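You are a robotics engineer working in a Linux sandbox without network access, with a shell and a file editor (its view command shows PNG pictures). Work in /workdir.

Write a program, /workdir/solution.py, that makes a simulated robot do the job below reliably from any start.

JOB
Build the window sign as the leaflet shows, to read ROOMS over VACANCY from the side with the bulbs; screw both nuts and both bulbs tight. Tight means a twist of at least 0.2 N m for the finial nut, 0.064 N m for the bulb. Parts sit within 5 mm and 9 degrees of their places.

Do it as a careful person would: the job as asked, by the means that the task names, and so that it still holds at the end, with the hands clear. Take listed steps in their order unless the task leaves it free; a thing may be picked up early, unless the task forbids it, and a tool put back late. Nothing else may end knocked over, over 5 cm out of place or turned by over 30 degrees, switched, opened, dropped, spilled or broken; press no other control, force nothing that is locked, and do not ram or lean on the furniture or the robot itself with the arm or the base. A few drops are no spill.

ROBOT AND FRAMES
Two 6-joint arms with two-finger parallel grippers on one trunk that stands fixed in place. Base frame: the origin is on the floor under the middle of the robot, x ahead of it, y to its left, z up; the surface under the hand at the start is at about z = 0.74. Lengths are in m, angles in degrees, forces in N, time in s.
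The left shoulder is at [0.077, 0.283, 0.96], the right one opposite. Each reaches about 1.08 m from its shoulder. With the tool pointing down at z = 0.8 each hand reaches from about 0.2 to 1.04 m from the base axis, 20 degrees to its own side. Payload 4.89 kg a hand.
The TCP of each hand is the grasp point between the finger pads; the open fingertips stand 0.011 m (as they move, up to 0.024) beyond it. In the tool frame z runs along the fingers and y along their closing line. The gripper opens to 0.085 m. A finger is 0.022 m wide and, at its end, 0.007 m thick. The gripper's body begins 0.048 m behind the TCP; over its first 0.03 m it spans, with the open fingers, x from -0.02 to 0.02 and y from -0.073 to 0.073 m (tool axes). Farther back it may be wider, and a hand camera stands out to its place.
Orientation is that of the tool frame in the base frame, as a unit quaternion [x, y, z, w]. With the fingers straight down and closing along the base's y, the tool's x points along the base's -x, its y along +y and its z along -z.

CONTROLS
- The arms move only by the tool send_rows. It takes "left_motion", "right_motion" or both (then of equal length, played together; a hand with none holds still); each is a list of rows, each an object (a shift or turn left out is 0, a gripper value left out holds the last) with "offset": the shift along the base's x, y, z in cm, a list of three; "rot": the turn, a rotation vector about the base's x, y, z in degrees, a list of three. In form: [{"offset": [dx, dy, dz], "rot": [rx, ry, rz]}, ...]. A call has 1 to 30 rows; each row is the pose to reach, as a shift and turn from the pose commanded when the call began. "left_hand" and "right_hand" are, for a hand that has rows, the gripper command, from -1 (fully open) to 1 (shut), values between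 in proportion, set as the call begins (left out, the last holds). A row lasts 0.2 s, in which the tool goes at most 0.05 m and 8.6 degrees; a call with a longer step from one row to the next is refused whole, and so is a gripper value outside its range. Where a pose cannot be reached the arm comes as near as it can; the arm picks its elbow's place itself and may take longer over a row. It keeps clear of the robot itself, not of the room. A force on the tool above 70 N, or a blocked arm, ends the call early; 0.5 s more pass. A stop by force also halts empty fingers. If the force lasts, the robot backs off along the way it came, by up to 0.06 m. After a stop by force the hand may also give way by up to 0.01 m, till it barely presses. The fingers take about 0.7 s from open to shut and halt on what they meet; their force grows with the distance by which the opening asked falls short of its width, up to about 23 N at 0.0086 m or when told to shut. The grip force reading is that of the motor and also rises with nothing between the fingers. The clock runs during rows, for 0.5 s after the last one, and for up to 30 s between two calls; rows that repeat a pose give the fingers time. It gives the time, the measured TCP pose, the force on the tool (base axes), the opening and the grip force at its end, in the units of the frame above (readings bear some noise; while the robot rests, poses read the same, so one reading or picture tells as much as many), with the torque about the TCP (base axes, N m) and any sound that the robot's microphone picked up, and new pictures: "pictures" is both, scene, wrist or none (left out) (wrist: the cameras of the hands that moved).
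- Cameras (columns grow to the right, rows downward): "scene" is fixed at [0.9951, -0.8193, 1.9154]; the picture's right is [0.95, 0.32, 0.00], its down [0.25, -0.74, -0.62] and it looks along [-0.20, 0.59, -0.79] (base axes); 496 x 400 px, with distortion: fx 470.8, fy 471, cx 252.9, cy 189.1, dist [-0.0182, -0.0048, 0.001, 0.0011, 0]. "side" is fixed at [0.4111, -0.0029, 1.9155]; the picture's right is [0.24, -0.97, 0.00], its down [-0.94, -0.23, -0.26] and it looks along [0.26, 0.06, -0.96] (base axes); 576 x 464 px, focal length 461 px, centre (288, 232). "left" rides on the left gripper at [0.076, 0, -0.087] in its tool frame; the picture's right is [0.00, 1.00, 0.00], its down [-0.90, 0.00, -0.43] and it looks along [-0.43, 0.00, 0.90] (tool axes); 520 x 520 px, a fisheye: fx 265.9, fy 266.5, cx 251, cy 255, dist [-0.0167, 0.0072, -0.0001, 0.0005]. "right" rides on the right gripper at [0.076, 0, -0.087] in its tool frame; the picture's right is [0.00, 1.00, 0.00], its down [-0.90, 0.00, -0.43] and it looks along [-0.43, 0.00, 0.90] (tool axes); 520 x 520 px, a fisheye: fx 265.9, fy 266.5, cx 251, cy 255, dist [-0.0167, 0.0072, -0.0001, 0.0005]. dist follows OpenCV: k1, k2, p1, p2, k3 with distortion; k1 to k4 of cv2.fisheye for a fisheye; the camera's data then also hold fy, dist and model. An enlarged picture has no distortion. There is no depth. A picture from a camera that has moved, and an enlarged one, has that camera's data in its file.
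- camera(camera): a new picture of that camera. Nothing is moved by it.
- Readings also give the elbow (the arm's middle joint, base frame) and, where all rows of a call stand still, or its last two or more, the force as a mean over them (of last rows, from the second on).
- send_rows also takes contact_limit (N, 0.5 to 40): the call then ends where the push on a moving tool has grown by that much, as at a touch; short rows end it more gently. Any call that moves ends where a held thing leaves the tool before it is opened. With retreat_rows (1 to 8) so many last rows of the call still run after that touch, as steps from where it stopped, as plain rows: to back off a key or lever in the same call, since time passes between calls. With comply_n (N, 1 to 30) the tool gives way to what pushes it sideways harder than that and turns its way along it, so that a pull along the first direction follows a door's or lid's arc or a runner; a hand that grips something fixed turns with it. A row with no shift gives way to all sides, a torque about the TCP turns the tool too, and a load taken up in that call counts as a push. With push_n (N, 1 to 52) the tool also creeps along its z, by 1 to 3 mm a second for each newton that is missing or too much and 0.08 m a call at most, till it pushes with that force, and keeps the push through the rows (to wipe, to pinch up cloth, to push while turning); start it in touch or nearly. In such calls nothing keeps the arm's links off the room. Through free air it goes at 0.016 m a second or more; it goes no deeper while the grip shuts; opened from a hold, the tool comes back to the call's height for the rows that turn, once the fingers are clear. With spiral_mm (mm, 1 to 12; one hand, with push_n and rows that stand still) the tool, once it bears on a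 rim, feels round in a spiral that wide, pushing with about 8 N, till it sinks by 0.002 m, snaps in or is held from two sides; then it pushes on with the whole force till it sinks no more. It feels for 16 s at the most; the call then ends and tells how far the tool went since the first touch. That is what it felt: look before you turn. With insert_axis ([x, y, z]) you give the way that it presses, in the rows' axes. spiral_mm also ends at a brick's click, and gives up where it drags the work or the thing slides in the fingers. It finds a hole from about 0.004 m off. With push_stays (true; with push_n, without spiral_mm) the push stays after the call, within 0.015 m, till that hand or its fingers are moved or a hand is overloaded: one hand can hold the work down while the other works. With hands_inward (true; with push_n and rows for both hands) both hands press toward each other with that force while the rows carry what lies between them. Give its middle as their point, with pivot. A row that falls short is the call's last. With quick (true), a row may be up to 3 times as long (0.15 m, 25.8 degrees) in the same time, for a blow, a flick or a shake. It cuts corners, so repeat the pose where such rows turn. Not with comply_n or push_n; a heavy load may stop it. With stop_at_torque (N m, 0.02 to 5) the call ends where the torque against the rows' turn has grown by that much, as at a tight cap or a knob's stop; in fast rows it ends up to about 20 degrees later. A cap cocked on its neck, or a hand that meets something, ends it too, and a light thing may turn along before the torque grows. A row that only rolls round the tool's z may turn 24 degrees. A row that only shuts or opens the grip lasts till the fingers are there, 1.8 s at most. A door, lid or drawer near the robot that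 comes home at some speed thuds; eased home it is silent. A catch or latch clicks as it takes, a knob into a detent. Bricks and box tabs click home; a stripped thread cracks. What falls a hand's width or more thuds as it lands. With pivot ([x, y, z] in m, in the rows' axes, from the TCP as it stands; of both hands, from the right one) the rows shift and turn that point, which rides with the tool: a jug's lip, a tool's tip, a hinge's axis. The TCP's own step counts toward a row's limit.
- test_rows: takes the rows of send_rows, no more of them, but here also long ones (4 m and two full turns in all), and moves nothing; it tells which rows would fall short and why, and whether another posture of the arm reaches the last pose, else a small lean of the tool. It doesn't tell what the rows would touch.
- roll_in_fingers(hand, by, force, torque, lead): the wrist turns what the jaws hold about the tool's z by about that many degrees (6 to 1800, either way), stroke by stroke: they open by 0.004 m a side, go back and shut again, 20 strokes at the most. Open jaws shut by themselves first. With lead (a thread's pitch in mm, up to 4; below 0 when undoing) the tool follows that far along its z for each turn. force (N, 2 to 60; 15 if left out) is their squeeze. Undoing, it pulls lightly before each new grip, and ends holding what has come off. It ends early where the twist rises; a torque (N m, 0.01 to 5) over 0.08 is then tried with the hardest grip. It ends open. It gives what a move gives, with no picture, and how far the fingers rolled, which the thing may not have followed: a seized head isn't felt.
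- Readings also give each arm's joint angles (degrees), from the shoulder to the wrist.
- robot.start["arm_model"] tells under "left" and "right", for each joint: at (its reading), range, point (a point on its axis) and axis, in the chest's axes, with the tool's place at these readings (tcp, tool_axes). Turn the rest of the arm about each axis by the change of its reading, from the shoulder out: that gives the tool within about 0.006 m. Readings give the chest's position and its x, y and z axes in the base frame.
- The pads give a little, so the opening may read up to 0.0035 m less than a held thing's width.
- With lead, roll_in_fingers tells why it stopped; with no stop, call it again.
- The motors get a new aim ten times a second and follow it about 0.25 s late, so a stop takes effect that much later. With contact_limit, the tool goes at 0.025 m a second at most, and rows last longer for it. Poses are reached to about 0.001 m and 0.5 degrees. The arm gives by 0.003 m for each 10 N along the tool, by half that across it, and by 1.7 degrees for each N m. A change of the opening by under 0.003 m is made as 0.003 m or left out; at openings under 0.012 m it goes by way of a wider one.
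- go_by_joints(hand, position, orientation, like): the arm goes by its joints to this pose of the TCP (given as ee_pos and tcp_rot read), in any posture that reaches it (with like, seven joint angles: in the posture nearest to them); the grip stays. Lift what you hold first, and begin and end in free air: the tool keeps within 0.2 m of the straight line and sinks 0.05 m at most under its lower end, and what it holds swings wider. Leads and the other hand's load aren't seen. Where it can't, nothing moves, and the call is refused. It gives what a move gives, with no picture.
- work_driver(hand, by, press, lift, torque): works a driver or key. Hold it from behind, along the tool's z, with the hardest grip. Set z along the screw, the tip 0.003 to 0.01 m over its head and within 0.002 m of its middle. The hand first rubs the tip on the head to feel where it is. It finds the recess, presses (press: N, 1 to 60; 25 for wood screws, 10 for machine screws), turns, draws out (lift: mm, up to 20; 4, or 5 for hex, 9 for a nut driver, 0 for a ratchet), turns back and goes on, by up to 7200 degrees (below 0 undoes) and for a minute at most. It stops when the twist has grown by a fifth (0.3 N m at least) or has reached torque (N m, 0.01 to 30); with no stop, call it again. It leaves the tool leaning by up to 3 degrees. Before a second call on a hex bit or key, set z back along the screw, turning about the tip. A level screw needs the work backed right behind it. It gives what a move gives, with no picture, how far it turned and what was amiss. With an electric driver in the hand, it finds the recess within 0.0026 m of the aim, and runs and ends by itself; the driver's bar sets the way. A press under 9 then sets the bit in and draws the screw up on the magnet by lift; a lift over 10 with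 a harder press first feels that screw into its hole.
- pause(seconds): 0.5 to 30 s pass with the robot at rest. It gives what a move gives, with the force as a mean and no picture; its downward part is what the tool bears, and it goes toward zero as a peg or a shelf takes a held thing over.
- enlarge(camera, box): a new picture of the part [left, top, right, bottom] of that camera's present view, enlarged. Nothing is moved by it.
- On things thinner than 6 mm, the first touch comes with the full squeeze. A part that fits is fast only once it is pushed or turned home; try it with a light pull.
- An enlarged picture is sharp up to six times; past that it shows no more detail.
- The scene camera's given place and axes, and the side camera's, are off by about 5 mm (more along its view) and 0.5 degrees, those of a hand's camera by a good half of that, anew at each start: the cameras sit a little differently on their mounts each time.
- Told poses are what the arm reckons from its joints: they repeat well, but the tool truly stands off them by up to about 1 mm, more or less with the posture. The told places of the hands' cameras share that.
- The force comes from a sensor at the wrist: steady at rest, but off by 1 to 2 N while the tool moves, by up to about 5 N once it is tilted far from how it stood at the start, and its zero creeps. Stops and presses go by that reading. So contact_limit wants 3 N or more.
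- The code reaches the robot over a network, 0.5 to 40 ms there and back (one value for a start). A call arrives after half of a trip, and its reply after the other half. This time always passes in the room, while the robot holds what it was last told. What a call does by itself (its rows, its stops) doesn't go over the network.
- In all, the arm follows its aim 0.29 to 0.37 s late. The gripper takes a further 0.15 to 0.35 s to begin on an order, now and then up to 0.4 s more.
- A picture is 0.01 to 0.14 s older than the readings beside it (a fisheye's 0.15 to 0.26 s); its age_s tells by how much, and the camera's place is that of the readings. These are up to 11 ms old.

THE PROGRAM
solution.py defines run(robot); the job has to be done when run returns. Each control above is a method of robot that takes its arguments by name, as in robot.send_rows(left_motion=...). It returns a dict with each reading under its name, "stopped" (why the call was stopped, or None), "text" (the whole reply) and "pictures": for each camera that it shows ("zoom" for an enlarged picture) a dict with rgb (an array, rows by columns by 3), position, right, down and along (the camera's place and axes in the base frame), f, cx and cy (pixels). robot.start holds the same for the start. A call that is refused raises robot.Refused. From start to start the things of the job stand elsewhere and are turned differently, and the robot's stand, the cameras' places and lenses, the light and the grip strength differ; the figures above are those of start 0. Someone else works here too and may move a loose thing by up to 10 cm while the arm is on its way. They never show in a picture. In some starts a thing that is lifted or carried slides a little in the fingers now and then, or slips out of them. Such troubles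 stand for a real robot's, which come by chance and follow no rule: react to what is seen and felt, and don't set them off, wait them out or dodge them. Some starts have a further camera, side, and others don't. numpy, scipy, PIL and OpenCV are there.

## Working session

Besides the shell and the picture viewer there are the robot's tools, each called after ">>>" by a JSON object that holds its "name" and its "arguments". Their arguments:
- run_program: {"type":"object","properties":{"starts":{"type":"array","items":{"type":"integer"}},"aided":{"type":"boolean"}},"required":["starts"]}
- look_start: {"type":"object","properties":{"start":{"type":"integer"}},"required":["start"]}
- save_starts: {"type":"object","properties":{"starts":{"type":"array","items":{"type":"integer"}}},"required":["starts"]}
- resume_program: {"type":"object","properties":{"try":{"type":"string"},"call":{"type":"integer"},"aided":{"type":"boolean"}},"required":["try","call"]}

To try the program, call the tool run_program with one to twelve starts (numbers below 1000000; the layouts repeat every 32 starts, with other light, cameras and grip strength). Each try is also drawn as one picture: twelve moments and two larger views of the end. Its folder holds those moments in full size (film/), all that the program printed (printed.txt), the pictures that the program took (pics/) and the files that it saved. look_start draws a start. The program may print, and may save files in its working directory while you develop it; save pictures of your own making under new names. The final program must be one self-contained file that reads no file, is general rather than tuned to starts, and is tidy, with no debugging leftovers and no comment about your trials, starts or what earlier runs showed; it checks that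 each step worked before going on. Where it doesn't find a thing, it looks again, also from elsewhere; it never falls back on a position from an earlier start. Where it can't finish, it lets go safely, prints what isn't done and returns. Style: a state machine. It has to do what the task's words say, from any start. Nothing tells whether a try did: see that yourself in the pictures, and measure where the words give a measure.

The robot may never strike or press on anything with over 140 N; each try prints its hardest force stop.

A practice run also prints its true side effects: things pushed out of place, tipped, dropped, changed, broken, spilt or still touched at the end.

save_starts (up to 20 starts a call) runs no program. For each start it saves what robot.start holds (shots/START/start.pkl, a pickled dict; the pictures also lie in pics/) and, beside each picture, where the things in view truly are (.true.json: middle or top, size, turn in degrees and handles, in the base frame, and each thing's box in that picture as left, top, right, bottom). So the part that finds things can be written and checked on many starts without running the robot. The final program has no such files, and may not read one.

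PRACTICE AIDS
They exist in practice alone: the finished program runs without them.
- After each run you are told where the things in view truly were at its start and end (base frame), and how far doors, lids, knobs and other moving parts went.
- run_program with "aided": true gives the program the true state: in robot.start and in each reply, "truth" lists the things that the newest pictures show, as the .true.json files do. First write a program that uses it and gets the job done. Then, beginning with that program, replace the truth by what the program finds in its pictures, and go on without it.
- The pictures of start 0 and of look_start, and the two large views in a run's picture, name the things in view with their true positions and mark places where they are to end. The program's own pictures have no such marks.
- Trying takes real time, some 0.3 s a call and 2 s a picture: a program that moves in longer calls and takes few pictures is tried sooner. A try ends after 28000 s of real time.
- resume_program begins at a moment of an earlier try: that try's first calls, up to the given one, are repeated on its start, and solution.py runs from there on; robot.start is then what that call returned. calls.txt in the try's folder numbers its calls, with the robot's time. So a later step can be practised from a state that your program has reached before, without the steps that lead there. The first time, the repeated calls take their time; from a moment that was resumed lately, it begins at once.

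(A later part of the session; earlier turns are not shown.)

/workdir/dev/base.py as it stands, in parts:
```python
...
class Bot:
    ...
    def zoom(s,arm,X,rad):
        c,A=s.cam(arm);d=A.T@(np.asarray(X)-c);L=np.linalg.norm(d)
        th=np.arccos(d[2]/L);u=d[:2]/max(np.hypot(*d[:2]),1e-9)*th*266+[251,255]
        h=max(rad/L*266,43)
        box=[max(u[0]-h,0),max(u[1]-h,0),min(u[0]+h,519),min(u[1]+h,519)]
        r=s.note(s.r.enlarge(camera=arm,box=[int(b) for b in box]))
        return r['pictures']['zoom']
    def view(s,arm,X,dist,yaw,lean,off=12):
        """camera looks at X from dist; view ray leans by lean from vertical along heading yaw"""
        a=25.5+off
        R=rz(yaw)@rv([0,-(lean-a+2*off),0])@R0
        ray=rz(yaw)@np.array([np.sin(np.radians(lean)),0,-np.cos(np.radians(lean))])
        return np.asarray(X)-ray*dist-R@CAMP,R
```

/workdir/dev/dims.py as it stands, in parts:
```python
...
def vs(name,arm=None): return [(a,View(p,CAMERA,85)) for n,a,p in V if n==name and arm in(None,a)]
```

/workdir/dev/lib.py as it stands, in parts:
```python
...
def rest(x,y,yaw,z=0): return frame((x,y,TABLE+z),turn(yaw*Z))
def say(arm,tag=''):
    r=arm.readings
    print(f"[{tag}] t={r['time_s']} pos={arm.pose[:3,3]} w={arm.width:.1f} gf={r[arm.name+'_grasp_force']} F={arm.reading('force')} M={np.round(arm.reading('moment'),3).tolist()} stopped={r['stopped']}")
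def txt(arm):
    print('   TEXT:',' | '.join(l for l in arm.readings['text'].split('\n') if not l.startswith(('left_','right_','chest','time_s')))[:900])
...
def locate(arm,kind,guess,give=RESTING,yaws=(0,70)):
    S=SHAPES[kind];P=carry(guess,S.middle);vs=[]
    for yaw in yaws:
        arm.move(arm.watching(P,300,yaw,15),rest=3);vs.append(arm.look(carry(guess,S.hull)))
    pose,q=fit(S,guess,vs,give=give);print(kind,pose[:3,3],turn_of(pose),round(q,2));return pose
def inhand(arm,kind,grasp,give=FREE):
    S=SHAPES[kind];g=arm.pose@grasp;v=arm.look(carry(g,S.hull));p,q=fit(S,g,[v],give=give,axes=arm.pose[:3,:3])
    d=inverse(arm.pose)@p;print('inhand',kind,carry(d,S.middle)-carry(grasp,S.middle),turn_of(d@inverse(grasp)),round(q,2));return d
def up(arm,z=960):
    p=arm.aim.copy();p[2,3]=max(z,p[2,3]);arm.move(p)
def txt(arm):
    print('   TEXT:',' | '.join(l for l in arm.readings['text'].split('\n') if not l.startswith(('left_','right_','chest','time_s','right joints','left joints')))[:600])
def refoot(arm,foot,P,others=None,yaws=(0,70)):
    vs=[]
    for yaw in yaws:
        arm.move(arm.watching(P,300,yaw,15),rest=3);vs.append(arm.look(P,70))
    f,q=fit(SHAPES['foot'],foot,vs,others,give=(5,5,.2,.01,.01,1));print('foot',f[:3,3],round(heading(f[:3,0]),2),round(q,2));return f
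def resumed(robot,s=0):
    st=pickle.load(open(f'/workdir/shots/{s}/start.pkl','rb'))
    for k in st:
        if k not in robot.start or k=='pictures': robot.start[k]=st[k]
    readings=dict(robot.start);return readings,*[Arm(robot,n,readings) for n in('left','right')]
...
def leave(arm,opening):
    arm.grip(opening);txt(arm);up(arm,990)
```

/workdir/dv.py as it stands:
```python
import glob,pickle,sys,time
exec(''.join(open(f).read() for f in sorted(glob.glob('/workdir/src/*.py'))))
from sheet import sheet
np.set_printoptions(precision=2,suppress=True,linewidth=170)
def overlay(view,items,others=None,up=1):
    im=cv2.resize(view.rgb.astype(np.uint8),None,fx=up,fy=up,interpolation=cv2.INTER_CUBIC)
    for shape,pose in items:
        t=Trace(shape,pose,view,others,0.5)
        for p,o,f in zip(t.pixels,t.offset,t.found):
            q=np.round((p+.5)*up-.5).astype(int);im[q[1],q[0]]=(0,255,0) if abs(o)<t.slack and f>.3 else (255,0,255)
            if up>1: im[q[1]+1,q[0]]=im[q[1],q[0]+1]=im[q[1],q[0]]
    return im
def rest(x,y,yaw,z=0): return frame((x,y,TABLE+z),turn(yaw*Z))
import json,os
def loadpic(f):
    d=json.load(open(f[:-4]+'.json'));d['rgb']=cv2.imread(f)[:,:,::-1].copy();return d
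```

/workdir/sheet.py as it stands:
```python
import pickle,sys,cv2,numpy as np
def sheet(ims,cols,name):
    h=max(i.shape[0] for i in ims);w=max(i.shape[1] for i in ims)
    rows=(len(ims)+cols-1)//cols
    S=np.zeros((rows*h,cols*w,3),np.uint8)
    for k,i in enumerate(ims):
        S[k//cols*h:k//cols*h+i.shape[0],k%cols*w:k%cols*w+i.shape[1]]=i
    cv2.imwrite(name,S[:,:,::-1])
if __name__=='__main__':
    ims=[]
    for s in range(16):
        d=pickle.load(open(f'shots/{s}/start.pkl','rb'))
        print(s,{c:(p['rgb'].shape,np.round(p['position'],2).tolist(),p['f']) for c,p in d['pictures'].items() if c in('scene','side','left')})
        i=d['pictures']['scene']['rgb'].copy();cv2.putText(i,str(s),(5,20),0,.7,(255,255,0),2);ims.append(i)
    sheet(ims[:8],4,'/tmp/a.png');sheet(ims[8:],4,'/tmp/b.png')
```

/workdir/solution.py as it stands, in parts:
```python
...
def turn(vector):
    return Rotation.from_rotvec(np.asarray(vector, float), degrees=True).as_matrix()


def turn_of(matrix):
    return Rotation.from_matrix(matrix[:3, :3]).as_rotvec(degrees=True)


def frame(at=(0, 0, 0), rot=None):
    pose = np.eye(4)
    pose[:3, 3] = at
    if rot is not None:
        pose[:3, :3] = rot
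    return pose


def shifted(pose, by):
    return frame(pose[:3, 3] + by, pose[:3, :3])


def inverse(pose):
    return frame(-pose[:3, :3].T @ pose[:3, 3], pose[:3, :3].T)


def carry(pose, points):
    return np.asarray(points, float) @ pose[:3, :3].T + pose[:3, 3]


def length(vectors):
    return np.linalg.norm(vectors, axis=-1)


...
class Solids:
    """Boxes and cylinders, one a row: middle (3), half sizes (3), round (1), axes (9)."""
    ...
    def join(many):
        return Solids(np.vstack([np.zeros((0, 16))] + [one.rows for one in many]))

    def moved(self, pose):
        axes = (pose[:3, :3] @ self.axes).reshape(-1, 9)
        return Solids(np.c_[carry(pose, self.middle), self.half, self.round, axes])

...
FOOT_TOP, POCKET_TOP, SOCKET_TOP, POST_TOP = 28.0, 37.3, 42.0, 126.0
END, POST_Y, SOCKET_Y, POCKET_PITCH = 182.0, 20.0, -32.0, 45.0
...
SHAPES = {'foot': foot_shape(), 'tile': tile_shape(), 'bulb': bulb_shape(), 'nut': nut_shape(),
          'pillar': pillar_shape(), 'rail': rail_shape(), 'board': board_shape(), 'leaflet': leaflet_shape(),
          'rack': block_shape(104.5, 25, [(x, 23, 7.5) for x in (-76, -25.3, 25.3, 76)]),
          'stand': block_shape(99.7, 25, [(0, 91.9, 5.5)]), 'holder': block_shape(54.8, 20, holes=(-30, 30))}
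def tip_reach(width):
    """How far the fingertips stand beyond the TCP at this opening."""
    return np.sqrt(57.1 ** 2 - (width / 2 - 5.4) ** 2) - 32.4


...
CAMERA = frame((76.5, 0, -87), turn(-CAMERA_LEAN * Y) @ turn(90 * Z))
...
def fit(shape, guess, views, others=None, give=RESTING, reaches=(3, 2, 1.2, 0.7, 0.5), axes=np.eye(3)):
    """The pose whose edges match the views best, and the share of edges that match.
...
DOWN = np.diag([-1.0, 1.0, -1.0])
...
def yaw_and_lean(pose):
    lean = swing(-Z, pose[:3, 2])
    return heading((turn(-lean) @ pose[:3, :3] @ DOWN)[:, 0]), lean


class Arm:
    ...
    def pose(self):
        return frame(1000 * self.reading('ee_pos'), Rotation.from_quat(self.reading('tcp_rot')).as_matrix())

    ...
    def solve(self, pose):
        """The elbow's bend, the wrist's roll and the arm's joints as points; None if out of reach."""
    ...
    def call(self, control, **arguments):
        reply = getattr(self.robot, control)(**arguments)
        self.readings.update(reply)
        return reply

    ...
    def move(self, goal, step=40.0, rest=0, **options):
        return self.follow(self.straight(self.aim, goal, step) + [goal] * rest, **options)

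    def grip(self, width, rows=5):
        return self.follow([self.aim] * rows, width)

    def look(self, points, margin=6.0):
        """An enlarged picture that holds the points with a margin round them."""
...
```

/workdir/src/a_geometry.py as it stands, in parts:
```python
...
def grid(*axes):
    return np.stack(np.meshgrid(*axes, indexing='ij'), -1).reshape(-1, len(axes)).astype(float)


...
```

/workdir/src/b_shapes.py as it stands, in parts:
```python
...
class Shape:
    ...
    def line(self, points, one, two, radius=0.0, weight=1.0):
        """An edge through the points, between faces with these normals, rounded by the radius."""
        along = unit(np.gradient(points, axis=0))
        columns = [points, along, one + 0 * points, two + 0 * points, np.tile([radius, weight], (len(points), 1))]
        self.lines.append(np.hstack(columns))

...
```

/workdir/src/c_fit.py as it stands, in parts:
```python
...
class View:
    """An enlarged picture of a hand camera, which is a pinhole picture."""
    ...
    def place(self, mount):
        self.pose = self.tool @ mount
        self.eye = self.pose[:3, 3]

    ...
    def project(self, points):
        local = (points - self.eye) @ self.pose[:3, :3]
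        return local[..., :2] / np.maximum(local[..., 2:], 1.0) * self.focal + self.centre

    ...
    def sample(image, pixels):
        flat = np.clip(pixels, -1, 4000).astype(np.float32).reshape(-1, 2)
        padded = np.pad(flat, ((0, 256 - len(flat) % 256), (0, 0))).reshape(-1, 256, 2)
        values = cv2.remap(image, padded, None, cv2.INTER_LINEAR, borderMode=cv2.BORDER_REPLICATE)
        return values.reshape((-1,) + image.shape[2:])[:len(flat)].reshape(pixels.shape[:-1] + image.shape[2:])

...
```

>>> {"name": "resume_program", "arguments": {"try": "012_start0", "call": 122}}

```text
start 0: the program ran to its end; ended at 436 s after 33 calls; force stops 0; side effects: sign tile is still touched; picture: runs/013_start0/film.png
truly, at the start (base frame, m): sign foot middle [0.77, 0.009, 0.803], turned -91.0 degrees; letter v tile middle [0.889, 0.152, 0.772], turned -180.0 degrees; letter a tile middle [0.652, 0.193, 0.772], turned -178.0 degrees; letter c tile middle [0.547, 0.409, 0.772], turned -43.0 degrees; letter a tile middle [0.898, 0.071, 0.772], turned 47.0 degrees; letter n tile middle [0.694, 0.534, 0.772], turned 112.0 degrees; letter c tile middle [0.691, 0.332, 0.772], turned 15.0 degrees; letter y tile middle [0.893, 0.348, 0.772], turned 38.0 degrees; top rail middle [0.531, -0.043, 0.75], turned -86.0 degrees; rooms board middle [0.846, -0.365, 0.786], turned -71.0 degrees; pillar middle [0.892, 0.019, 0.773], turned -93.0 degrees; pillar middle [0.676, 0.075, 0.773], turned -4.0 degrees; finial nut middle [0.873, -0.076, 0.754], turned 146.0 degrees; bulb middle [0.637, -0.055, 0.752], turned 144.0 degrees; finial nut middle [0.929, -0.144, 0.754], turned 90.0 degrees; bulb middle [0.648, -0.243, 0.752], turned -174.0 degrees
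truly, at the end (base frame, m): sign foot middle [0.77, 0.009, 0.803], turned -92.0 degrees; letter v tile middle [0.796, 0.147, 0.83], turned -92.0 degrees; letter a tile middle [0.652, 0.193, 0.772], turned -178.0 degrees; letter c tile middle [0.547, 0.409, 0.772], turned -43.0 degrees; letter a tile middle [0.898, 0.071, 0.772], turned 47.0 degrees; letter n tile middle [0.694, 0.534, 0.772], turned 112.0 degrees; letter c tile middle [0.691, 0.332, 0.772], turned 15.0 degrees; letter y tile middle [0.893, 0.348, 0.772], turned 38.0 degrees; top rail middle [0.531, -0.043, 0.75], turned -86.0 degrees; rooms board middle [0.846, -0.365, 0.786], turned -71.0 degrees; pillar middle [0.892, 0.019, 0.773], turned -93.0 degrees; pillar middle [0.676, 0.075, 0.773], turned -4.0 degrees; finial nut middle [0.873, -0.076, 0.754], turned 146.0 degrees; bulb middle [0.637, -0.055, 0.752], turned 144.0 degrees; finial nut middle [0.929, -0.144, 0.754], turned 90.0 degrees; bulb middle [0.733, -0.172, 0.794], turned -160.0 degrees
0 gf=23.0 F=[-0.3  0.1  0.3] M=[-0.01, -0.04, 0.0] stopped=None
[spiral] t=338.5 pos=[791.8 141.4 843.6] w=12.0 gf=22.8 F=[3.6 4.9 6.1] M=[0.1, -0.21, -0.08] stopped=None
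   TEXT: the left tool went since the first touch: [-0.0018, -0.0014, -0.0012]
   held [-0.39  0.09 -3.84] [ 0.1  -1.52  0.07] 0.6 foot [-0.02  0.57  0.  ] 0.95
[above (1, 0)] t=342.0 pos=[794.7 143.1 860.7] w=12.0 gf=23.0 F=[-0.1 -0.5 -0.1] M=[0.07, -0.01, 0.0] stopped=None
[spiral] t=360.4 pos=[793.3 141.  842. ] w=12.0 gf=22.4 F=[2.3 4.  5. ] M=[0.04, -0.16, 0.06] stopped=None
   TEXT: the left tool went since the first touch: [-0.0012, -0.0015, -0.0013]
   held [-1.03  0.15 -1.27] [ 0.27 -3.61  0.12] 0.8 foot [-0.04  0.56  0.  ] 0.93
[above (0, 1)] t=363.9 pos=[794. 144. 861.] w=12.0 gf=23.3 F=[-0.1 -0.4 -0.7] M=[0.04, -0.03, 0.01] stopped=None
[spiral] t=382.6 pos=[794.8 144.4 840.4] w=12.0 gf=22.6 F=[-3.4 -3.6  8.5] M=[-0.06, 0.15, 0.08] stopped=None
   TEXT: the left tool went since the first touch: [0.0005, 0.0007, -0.0011]
   held [-1.13  0.4  -1.08] [ 0.02 -2.12  0.28] 0.67 foot [-0.06  0.71  0.  ] 0.88
[above (-2, 0)] t=386.0 pos=[791.8 143.1 860.8] w=12.0 gf=22.6 F=[ 0.1 -0.5 -0.8] M=[0.06, 0.02, -0.01] stopped=None
[spiral] t=391.6 pos=[793.1 143.6 840.4] w=12.0 gf=22.9 F=[ 0.2 -0.3  0.1] M=[0.02, 0.03, 0.02] stopped=stopped in row 2 (left hand): it sank and bears again, or is held from two sides; the commanded pose is now the measured one
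   TEXT: the left tool went since the first touch: [0.0014, 0.0009, -0.01] | stopped in row 2 (left hand): it sank and bears again, or is held from two sides; the commanded pose is now the measured one
   held [-1.06  0.38 -1.27] [ 0.12 -2.25  0.27] 0.7 foot [-0.16  0.39  0.  ] 0.91
[above (0, -2)] t=395.1 pos=[794.  141.2 860.6] w=12.0 gf=22.9 F=[ 0.   0.2 -0.4] M=[-0.04, 0.01, 0.01] stopped=None
[spiral] t=412.9 pos=[793.4 144.2 847.5] w=13.7 gf=23.0 F=[-0.9  0.3  6.1] M=[-0.06, 0.12, 0.03] stopped=None
   TEXT: the left tool went since the first touch: [-0.001, 0.003, -0.0026]
   held [-1.62 -0.05 -2.68] [-0.1   0.35 -0.01] 0.43 foot [-0.11  0.49  0.  ] 0.94
[above (2, 2)] t=416.4 pos=[796.  145.3 860.9] w=13.7 gf=22.4 F=[-0.4 -0.2 -0.5] M=[0.03, -0.06, 0.02] stopped=None
[spiral] t=434.1 pos=[794.4 146.1 848.7] w=13.7 gf=23.1 F=[-2.3 -4.6  7.8] M=[-0.08, 0.07, 0.04] stopped=None
   TEXT: the left tool went since the first touch: [-0.001, 0.0018, -0.0036]
   held [-1.69 -0.06  1.82] [-0.05 -4.2  -0.05] 0.31 foot [-0.02  0.26  0.  ] 0.88
```

```bash
cd /workdir && cut -c1-330 runs/013_start0/printed.txt | head -24
```

```text
(np.float64(88.21724829924854), array([-0.17, -0.32,  0.  ]))
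[settling] t=313.1 pos=[793.4 142.1 865. ] w=12.0 gf=22.9 F=[-0.4  0.7 -0.3] M=[-0.1, -0.05, 0.01] stopped=None
(np.float64(88.21724829924854), array([-0.17, -0.32,  0.  ]))
[settling] t=314.2 pos=[793.3 142.2 865.2] w=12.0 gf=22.7 F=[ 0.   0.4 -0.2] M=[-0.07, 0.0, 0.02] stopped=None
(np.float64(88.21724829924854), array([-0.17, -0.32,  0.  ]))
[settling] t=315.2 pos=[793.3 142.2 865.2] w=12.0 gf=22.7 F=[-0.4  0.6 -0.1] M=[-0.09, -0.07, 0.02] stopped=None
(np.float64(88.21724829924854), array([-0.17, -0.32,  0.  ]))
[settling] t=316.3 pos=[793.3 142.2 865.2] w=12.0 gf=23.1 F=[-0.3  0.3 -0.6] M=[-0.05, -0.06, 0.02] stopped=None
(np.float64(88.21724829924854), array([-0.17, -0.32,  0.  ]))
[settling] t=317.3 pos=[793.3 142.2 865.2] w=12.0 gf=22.4 F=[-0.1  0.5 -0.4] M=[-0.09, -0.02, 0.02] stopped=None
(np.float64(88.21724829924854), array([-0.17, -0.32,  0.  ]))
dict_keys(['stopped', 'text', '5.06 times; it has an f, cx and cy of its own', 'pictures']) 5.06 times; it has an f, cx and cy of its own
[above (0, 0)] t=320.1 pos=[793.3 142.3 861. ] w=12.0 gf=23.0 F=[-0.3  0.1  0.3] M=[-0.01, -0.04, 0.0] stopped=None
[spiral] t=338.5 pos=[791.8 141.4 843.6] w=12.0 gf=22.8 F=[3.6 4.9 6.1] M=[0.1, -0.21, -0.08] stopped=None
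   TEXT: the left tool went since the first touch: [-0.0018, -0.0014, -0.0012]
   held [-0.39  0.09 -3.84] [ 0.1  -1.52  0.07] 0.6 foot [-0.02  0.57  0.  ] 0.95
[above (1, 0)] t=342.0 pos=[794.7 143.1 860.7] w=12.0 gf=23.0 F=[-0.1 -0.5 -0.1] M=[0.07, -0.01, 0.0] stopped=None
[spiral] t=360.4 pos=[793.3 141.  842. ] w=12.0 gf=22.4 F=[2.3 4.  5. ] M=[0.04, -0.16, 0.06] stopped=None
   TEXT: the left tool went since the first touch: [-0.0012, -0.0015, -0.0013]
   held [-1.03  0.15 -1.27] [ 0.27 -3.61  0.12] 0.8 foot [-0.04  0.56  0.  ] 0.93
[above (0, 1)] t=363.9 pos=[794. 144. 861.] w=12.0 gf=23.3 F=[-0.1 -0.4 -0.7] M=[0.04, -0.03, 0.01] stopped=None
[spiral] t=382.6 pos=[794.8 144.4 840.4] w=12.0 gf=22.6 F=[-3.4 -3.6  8.5] M=[-0.06, 0.15, 0.08] stopped=None
   TEXT: the left tool went since the first touch: [0.0005, 0.0007, -0.0011]
   held [-1.13  0.4  -1.08] [ 0.02 -2.12  0.28] 0.67 foot [-0.06  0.71  0.  ] 0.88
```

```bash
cd /workdir
python - <<'E'
s=open('/workdir/dev/lib.py').read()
s=s.replace("d=inverse(arm.pose)@p;print('inhand'","print('   tool-reading',v.tool[:3,3]-arm.pose[:3,3],turn_of(v.tool@inverse(arm.pose)));d=inverse(v.tool)@p;print('inhand'")
s+='''
def settle(arm,goal,tol=.12,n=8):
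    for k in range(n):
        if k: arm.move(shifted(goal,4*Z)@frame(rot=turn(1.5*Z)))
        arm.move(goal,rest=3);e=turn_of(arm.pose@inverse(goal));d=arm.pose[:3,3]-goal[:3,3]
        if abs(e[2])<tol and length(d[:2])<.4:break
    print('  settle',k,d,e)
def transfer(arm,kind,guess,grasp_of,opening,foot,seat,entry,P,others=None,give=(3,.2,3,.3,3,.3),tol=1,spin=None,over=-3):
    S=SHAPES[kind];b=locate(arm,kind,guess,yaws=(0,-40*arm.side));pick=grasp_of(b)
    if arm.solve(pick) is None or abs(arm.solve(pick)[1])>120: pick=pick@frame(rot=turn(180*Z))
    print(' ik',arm.solve(pick)[:2])
    arm.move(shifted(pick,120*Z),width=opening);arm.move(shifted(pick,30*Z));arm.move(pick,rest=2,contact_limit=8);say(arm,'at')
    arm.grip(0);say(arm,'shut');grasp=inverse(arm.pose)@b
    arm.move(shifted(pick,140*Z),rest=2);say(arm,'lifted')
    grasp=inhand(arm,kind,grasp,give=give)
    goal=foot@seat@inverse(grasp)
    if spin is not None:
        rot=turn((spin-yaw_and_lean(pick)[0])*Z)@pick[:3,:3];goal=frame((foot@seat)[:3,3]-rot@grasp[:3,3],rot)
    print('  ik',arm.solve(goal)[:2])
    arm.move(shifted(goal,np.array([0,0,max(entry+30,60)])));arm.move(shifted(goal,(entry+8)*Z),rest=3)
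    g2=inhand(arm,kind,grasp,give=give)
    v=arm.look(carry(foot,P),60)
    f2,q=fit(SHAPES['foot'],foot,[v],Solids.join([S.solids.moved(arm.pose@g2)]+(others or [])),give=(1,1,.1,.01,.01,.05));print('  foot',f2[:3,3]-foot[:3,3],round(q,2))
    goal=shifted(goal,((foot@seat)[:3,3]-(goal@g2)[:3,3])*(1,1,0))
    settle(arm,shifted(goal,(entry+3)*Z),tol)
    arm.move(shifted(goal,over*Z),step=2,contact_limit=5);say(arm,'in');print('  short of seat',(arm.pose@g2)[:3,3]-(foot@seat)[:3,3])
    arm.call('pause',seconds=.6);say(arm,'paused');arm.look(carry(foot,P),60)
    return g2
'''
open('/workdir/dev/lib.py','w').write(s)
E
cat > dev/e10.py <<'E'
def run(robot):
    readings,L,R=resumed(robot)
    R.mount=shifted(CAMERA,(2.5,.8,.7));R.mount[:3,:3]=turn((-.05,.04,.24))@CAMERA[:3,:3]
    L.grip(32);up(L,1000);L.move(frame((400,560,1100),DOWN))
    top=lambda depth,h,w,yaw=0:(lambda b:b@frame((0,0,h-depth+tip_reach(w)),turn(yaw*Z)@DOWN))
    foot=rest(769.8,8.2,-91.58);done=[]
    foot=refoot(R,foot,carry(foot,(END,0,30)))
    def tilted(b):
        rot=turn(20*Z)@turn(-20*Y)@DOWN;return frame(b[:3,3]+50*Z-(tip_reach(21)-8)*rot[:,2],rot)
    transfer(R,'pillar',rest(892,19,0),tilted,36,foot,frame((END,POST_Y,FOOT_TOP)),98,(END,POST_Y,110),done,spin=-60)
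    leave(R,32)
    foot=refoot(R,foot,carry(foot,(END,0,30)))
    transfer(R,'rail',rest(531,-43,-86),top(16,20,32,0),50,foot,frame((0,POST_Y,FOOT_TOP+66)),32,(0,POST_Y,90),done,tol=.12)
    leave(R,44)
    foot=refoot(R,foot,carry(foot,(END,0,30)))
    transfer(R,'nut',rest(873,-76,0),lambda b:frame(b[:3,3]+(2.5+tip_reach(27))*Z,DOWN),44,foot,frame((END,POST_Y,114)),12,(END,POST_Y,114),done,spin=0)
    for k in range(10):
        R.call('roll_in_fingers',hand='right',by=360,force=15,torque=0.3,lead=1.25);R.aim=R.pose;say(R,'rolled');txt(R);print(yaw_and_lean(R.pose))
        stop=readings['stopped']
        P=carry(foot,(END,POST_Y,118));v=R.look(P+10*Z,25);b,q=fit(SHAPES['nut'],frame(P),[v],give=(.3,.3,5,.3,.3,1));print('  nut',b[:3,3]-P+4*Z,round(q,2))
        if stop:break
    up(R,990)
    foot=refoot(R,foot,carry(foot,(END,0,30)))
    b=locate(R,'nut',foot@frame((END,POST_Y,114)),give=(1,1,4,1,1,1));print((inverse(foot)@b)[:3,3])
    transfer(R,'board',rest(846,-365,-71,8),top(20,76,8,0),30,foot,frame((0,POST_Y,104)),10,(0,POST_Y,114),done,tol=.15,over=-8)
    leave(R,24)
    b=locate(R,'board',foot@frame((0,POST_Y,104)),give=(1,1,4,1,1,1));print((inverse(foot)@b)[:3,3])
E
cat src/*.py dev/lib.py dev/e10.py > solution.py
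```

```text
(no output)
```

>>> {"name": "resume_program", "arguments": {"try": "012_start0", "call": 209}}

```text
start 0: the program ran to its end; ended at 842 s after 142 calls; force stops 0; side effects: none; picture: runs/014_start0/film.png
truly, at the start (base frame, m): sign foot middle [0.77, 0.009, 0.803], turned -91.0 degrees; letter v tile middle [0.889, 0.152, 0.772], turned -180.0 degrees; letter a tile middle [0.652, 0.193, 0.772], turned -178.0 degrees; letter c tile middle [0.547, 0.409, 0.772], turned -43.0 degrees; letter a tile middle [0.898, 0.071, 0.772], turned 47.0 degrees; letter n tile middle [0.694, 0.534, 0.772], turned 112.0 degrees; letter c tile middle [0.691, 0.332, 0.772], turned 15.0 degrees; letter y tile middle [0.893, 0.348, 0.772], turned 38.0 degrees; top rail middle [0.531, -0.043, 0.75], turned -86.0 degrees; rooms board middle [0.846, -0.365, 0.786], turned -71.0 degrees; pillar middle [0.892, 0.019, 0.773], turned -93.0 degrees; pillar middle [0.676, 0.075, 0.773], turned -4.0 degrees; finial nut middle [0.873, -0.076, 0.754], turned 146.0 degrees; bulb middle [0.637, -0.055, 0.752], turned 144.0 degrees; finial nut middle [0.929, -0.144, 0.754], turned 90.0 degrees; bulb middle [0.648, -0.243, 0.752], turned -174.0 degrees
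truly, at the end (base frame, m): sign foot middle [0.77, 0.008, 0.803], turned -92.0 degrees; letter v tile middle [0.793, 0.143, 0.8], turned -92.0 degrees; letter a tile middle [0.792, 0.098, 0.8], turned -92.0 degrees; letter c tile middle [0.547, 0.409, 0.772], turned -43.0 degrees; letter a tile middle [0.898, 0.071, 0.772], turned 47.0 degrees; letter n tile middle [0.694, 0.534, 0.772], turned 112.0 degrees; letter c tile middle [0.791, 0.053, 0.8], turned -91.0 degrees; letter y tile middle [0.893, 0.348, 0.772], turned 38.0 degrees; top rail middle [0.79, 0.007, 0.844], turned -92.0 degrees; rooms board middle [0.79, 0.011, 0.888], turned -92.0 degrees; pillar middle [0.785, -0.175, 0.801], turned 155.0 degrees; pillar middle [0.796, 0.19, 0.801], turned 80.0 degrees; finial nut middle [0.785, -0.174, 0.868], turned 132.0 degrees; bulb middle [0.637, -0.055, 0.752], turned 144.0 degrees; finial nut middle [0.929, -0.144, 0.754], turned 90.0 degrees; bulb middle [0.733, -0.173, 0.794], turned -160.0 degrees
0.2] M=[-0.18, -0.09, -0.01] stopped=None
   TEXT: fingers rolled: 360.0 | strokes: 4
(np.float64(0.6875411037429462), array([-1.83, -0.35,  0.  ]))
  nut [ 0.02 -0.24  3.43] 0.91
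[rolled] t=710.1 pos=[ 784.9 -173.4  886.1] w=39.2 gf=0.1 F=[-0.5  1.2  0.6] M=[-0.19, -0.06, -0.04] stopped=None
   TEXT: fingers rolled: 360.0 | strokes: 4
(np.float64(0.6875411037429462), array([-1.95, -0.24,  0.  ]))
  nut [ 0.12 -0.27  2.43] 0.9
[rolled] t=740.1 pos=[ 784.5 -173.1  884.8] w=39.2 gf=0.0 F=[-0.2  0.5 -0.2] M=[-0.08, -0.02, -0.01] stopped=None
   TEXT: fingers rolled: 360.0 | strokes: 4
(np.float64(0.6875411037429462), array([-2.63, -0.36,  0.  ]))
  nut [ 0.1  -0.25  1.05] 0.93
[rolled] t=786.0 pos=[ 784.6 -173.4  885.5] w=39.5 gf=0.0 F=[-0.6  1.1  0.4] M=[-0.15, -0.09, -0.03] stopped=the twist at the wrist rose to the torque asked for
   TEXT: fingers rolled: 190.0 | strokes: 6 | stopped: the twist at the wrist rose to the torque asked for
(np.float64(-15.984627858968881), array([-2.01, -1.11,  0.  ]))
  nut [-0.   -0.28  1.2 ] 0.91
foot [769.86   8.1  740.02] -91.64 0.22
nut [ 784.64 -174.42  854.64] [ -0.08   0.09 -91.64] 0.95
[182.02  20.   114.63]
board [ 846.   -365.36  748.03] [ -0.     0.   -71.02] 0.95
 ik (np.float64(65.94886974961287), np.float64(-65.20279878468274))
[at] t=811.7 pos=[ 846.3 -365.6  828.9] w=29.7 gf=0.0 F=[-0.1  0.7  0. ] M=[-0.11, -0.02, -0.01] stopped=None
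[shut] t=814.0 pos=[ 846.2 -365.6  829. ] w=8.1 gf=22.9 F=[-0.3  0.6  0.3] M=[-0.1, -0.05, -0.01] stopped=None
[lifted] t=815.8 pos=[ 845.8 -365.8  968.8] w=8.1 gf=22.5 F=[-0.5  0.7 -1. ] M=[-0.13, -0.04, -0.04] stopped=None
   tool-reading [ 0.02 -0.42 -0.31] [-0.08  0.02  0.02]
inhand board [-1.6   0.15 -0.31] [-0.05  0.27 -0.01] 0.41
  ik (np.float64(41.15424921402552), np.float64(-113.03195458682825))
   tool-reading [-0.14 -0.41  0.45] [0.03 0.02 0.12]
inhand board [-0.05  0.14  0.45] [-0.02 -0.27  0.13] 0.41
  foot [ 0.12 -0.   -0.01] 0.79
  settle 3 [ 0.05 -0.07  0.03] [0.19 0.06 0.05]
[in] t=830.8 pos=[790.1   8.5 930.2] w=8.1 gf=22.4 F=[0.4 1.5 1. ] M=[-0.2, -0.03, 0.0] stopped=stopped in row 7 (right hand): the force on the tool changed by as much as was asked; the commanded pose now lies on the row's line, as far along as the tool got
  short of seat [ 0.28 -0.04  5.07]
[paused] t=831.9 pos=[790.2   8.5 930.3] w=8.1 gf=22.6 F=[-0.1  1.   0.5] M=[-0.14, -0.02, -0.01] stopped=None
   TEXT: 
board [789.32  10.88 852.83] [  1.43   1.4  -91.75] 0.85
[ -3.33  19.37 112.81]
```

```bash
cd /workdir && cut -c1-175 runs/014_start0/printed.txt | head -48
```

```text
foot [769.57   8.32 739.98] -91.42 0.68
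pillar [891.59  18.14 740.01] [0.   0.   0.22] 0.56
 ik (np.float64(47.10508270943116), np.float64(0.4325014866280807))
[at] t=457.9 pos=[886.4  15.3 805.9] w=36.4 gf=0.1 F=[0.4 0.8 0.5] M=[-0.09, 0.11, -0.03] stopped=None
[shut] t=459.9 pos=[886.5  15.3 806.1] w=19.9 gf=22.6 F=[0.7 0.7 1.3] M=[-0.09, 0.13, -0.02] stopped=None
[lifted] t=461.8 pos=[885.8  15.4 945.4] w=19.9 gf=22.5 F=[0.5 1.  0.1] M=[-0.1, 0.13, -0.04] stopped=None
   tool-reading [ 0.47 -0.25  0.14] [0.05 0.05 0.06]
inhand pillar [-0.73  0.21  0.93] [ 0.13 -0.08  0.02] 0.31
  ik (np.float64(75.24982265477486), np.float64(-74.25130319394333))
   tool-reading [ 0.13 -0.5   0.19] [ 0.03 -0.07 -0.03]
inhand pillar [ 0.13 -0.01 -0.16] [ 0.1   0.1  -0.07] 0.26
  foot [ 0.1  -0.29  0.  ] 0.74
  settle 0 [-0.16 -0.06  0.3 ] [0.15 0.12 0.2 ]
[in] t=469.9 pos=[ 780.6 -169.2  931.9] w=19.9 gf=22.4 F=[0.  0.7 1. ] M=[-0.13, -0.05, -0.06] stopped=stopped in row 4 (right hand): the force on the tool changed by as much 
  short of seat [-0.27 -0.14 97.3 ]
[paused] t=471.0 pos=[ 780.6 -169.2  932. ] w=19.9 gf=22.9 F=[0.2 1.  0.9] M=[-0.14, -0.01, -0.06] stopped=None
   TEXT: 
foot [769.66   8.1  740.01] -91.52 0.46
rail [530.55 -42.83 740.  ] [  0.    -0.   -86.21] 0.88
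 ik (np.float64(106.3040187022192), np.float64(-112.07836346141957))
[at] t=493.9 pos=[530.7 -42.8 767.3] w=50.4 gf=0.0 F=[0.  0.6 0.8] M=[-0.08, 0.01, -0.02] stopped=None
[shut] t=495.9 pos=[530.7 -42.8 767.3] w=31.9 gf=22.6 F=[-0.2  0.7  0.7] M=[-0.12, 0.06, -0.03] stopped=None
[lifted] t=497.8 pos=[530.2 -43.2 907.8] w=31.9 gf=22.6 F=[-0.5  0.7 -2.5] M=[-0.12, -0.07, -0.01] stopped=None
   tool-reading [ 0.31 -0.33  0.11] [ 0.01 -0.08  0.06]
inhand rail [0.24 0.11 1.1 ] [0.22 0.13 0.13] 0.97
  ik (np.float64(47.485923748606766), np.float64(-112.92141335014132))
   tool-reading [ 0.07 -0.4   0.38] [-0.05  0.01  0.05]
inhand rail [-0.05  0.05  0.01] [ 0.03  0.11 -0.05] 0.97
  foot [ 0.34 -0.01 -0.  ] 0.86
  settle 1 [ 0.13 -0.14  0.39] [-0.11 -0.19 -0.02]
[in] t=510.6 pos=[789.2   7.2 861.6] w=31.9 gf=23.0 F=[-0.3  0.6  0.2] M=[-0.02, -0.03, -0.02] stopped=stopped in row 20 (right hand): the force on the tool changed by as much
  short of seat [-0.28 -0.21 -0.82]
[paused] t=511.7 pos=[789.2   7.2 861.6] w=31.9 gf=23.2 F=[-0.3  0.9  0.8] M=[-0.21, -0.01, -0.04] stopped=None
   TEXT: 
foot [769.71   8.29 740.02] -91.55 0.29
nut [872.97 -75.75 740.03] [0.   0.   0.33] 0.96
 ik (np.float64(37.22685287033285), np.float64(-14.217003436151293))
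[at] t=533.4 pos=[872.7 -75.9 770.1] w=44.5 gf=0.0 F=[-1.   0.7  6.9] M=[-0.18, 0.45, 0.03] stopped=None
[shut] t=535.5 pos=[872.8 -76.  770.1] w=25.5 gf=23.0 F=[-0.7  1.   7.6] M=[-0.18, 0.36, -0.05] stopped=None
[lifted] t=537.3 pos=[873.9 -75.5 902.9] w=25.5 gf=22.9 F=[-0.6  1.  -0.9] M=[-0.14, -0.09, -0.02] stopped=None
   tool-reading [ 0.29 -0.34  0.32] [-0.02  0.07  0.07]
inhand nut [ 0.99  0.13 -1.61] [ 0.   -0.64  0.07] 0.69
  ik (np.float64(68.81788083360902), np.float64(-8.605954870498921))
   tool-reading [-0.12 -0.2   0.07] [ 0.05  0.06 -0.04]
inhand nut [-0.24 -0.    0.56] [ 0.07  0.13 -0.04] 0.67
  foot [0.22 0.08 0.  ] 0.18
  settle 7 [-0.29 -0.63  0.54] [-0.11  0.    0.23]
[in] t=560.1 pos=[ 784.9 -174.3  891.5] w=25.5 gf=23.3 F=[-0.3  1.7  1. ] M=[-0.14, -0.01, 0.0] stopped=stopped in row 5 (right hand): the force on the tool changed by as much
```

```bash
cd /workdir && ls runs/014_start0/pics | grep png | tail -12 | tr '\n' ' '; python - <<'E'
import glob,cv2
from sheet import sheet
fs=sorted(glob.glob('runs/014_start0/pics/*zoom.png'))[-8:]
sheet([cv2.imread(f)[:,:,::-1] for f in fs],4,'/tmp/a.png')
E
```

```text
365_zoom.png 367_zoom.png 369_zoom.png 371_zoom.png 373_zoom.png 375_zoom.png 381_zoom.png 384_zoom.png 385_zoom.png 396_zoom.png 400_zoom.png 402_zoom.png 
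```

View /tmp/a.png

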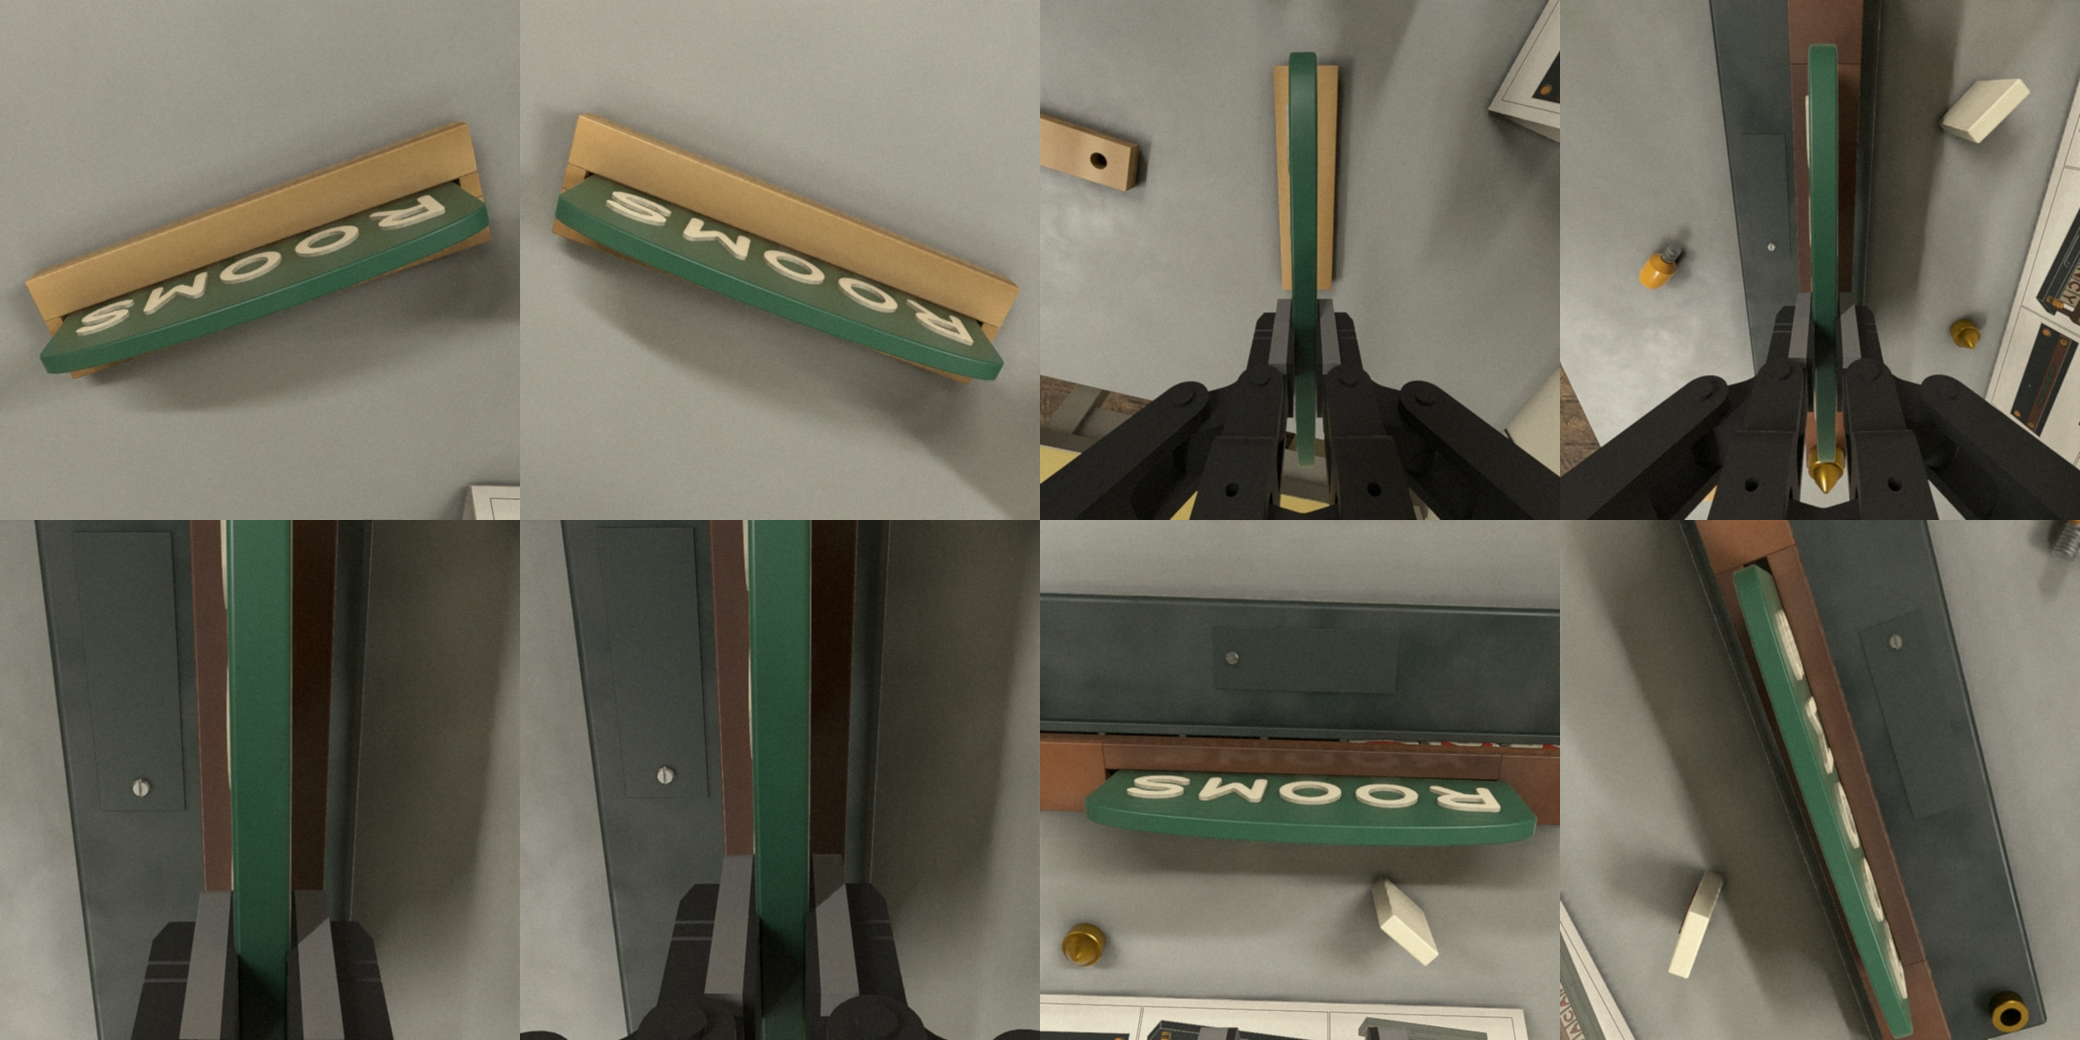

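```bash
cd /workdir && cat > /tmp/t.py <<'E'
exec(open('dev/dims.py').read())
M={'right':shifted(CAMERA,(2.6,.75,.6)),'left':shifted(CAMERA,(.4,-1.2,1.0))};M['right'][:3,:3]=turn((-.05,.04,.24))@CAMERA[:3,:3]
pickle.dump(M,open('/tmp/M.pkl','wb'))
def pic(run,n,arm,w=85): return (arm,View(loadpic(f'runs/{run}_start0/pics/{n}_zoom.png'),M[arm],w))
ims=[]
vb=vs('board')
for a,v in vb: v.place(M[a]);print(v.eye)
# rectify front face
pose=rest(846,-365.36,-71.02,8)
for a,v in vb:
    if carry(inverse(pose),v.eye)[1]<-50:
        g=grid(np.arange(90,-5,-.15),np.arange(-100,100,.15));P=carry(pose,np.c_[g[:,1],-4+0*g[:,0],g[:,0]])
        im=View.sample(v.rgb,v.project(P)).reshape(-1,len(np.arange(-100,100,.15)),3).astype(np.uint8)
        for z in (50,60,70,77): cv2.line(im,(0,int((90-z)/.15)),(60,int((90-z)/.15)),(255,0,255),1)
        for p in SHAPES['board'].edges[::2]:
            if p[1]<0: cv2.circle(im,(int((p[0]+100)/.15),int((90-p[2])/.15)),1,(255,0,0),-1)
        ims.append(im)
sheet(ims[:1]+[np.hstack([pic('012',228,'left')[1].rgb,pic('012',231,'left')[1].rgb]).astype(np.uint8)],1,'/tmp/a.png')
E
python /tmp/t.py; ls runs/014_start0/pics | grep png | tr '\n' ' '
```

```text
[ 612.59 -444.79  946.93]
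[ 708.94 -201.46  986.43]
[ 770.11 -391.14 1065.83]
[ 908.34 -549.19 1004.61]
[ 765.6  -582.17  967.07]
256_zoom.png 258_zoom.png 260_zoom.png 262_zoom.png 268_zoom.png 271_zoom.png 272_zoom.png 277_zoom.png 281_zoom.png 283_zoom.png 285_zoom.png 287_zoom.png 294_zoom.png 297_zoom.png 298_zoom.png 304_zoom.png 308_zoom.png 311_zoom.png 313_zoom.png 315_zoom.png 321_zoom.png 324_zoom.png 325_zoom.png 344_zoom.png 347_zoom.png 349_zoom.png 352_zoom.png 354_zoom.png 357_zoom.png 359_zoom.png 362_zoom.png 365_zoom.png 367_zoom.png 369_zoom.png 371_zoom.png 373_zoom.png 375_zoom.png 381_zoom.png 384_zoom.png 385_zoom.png 396_zoom.png 400_zoom.png 402_zoom.png 
```

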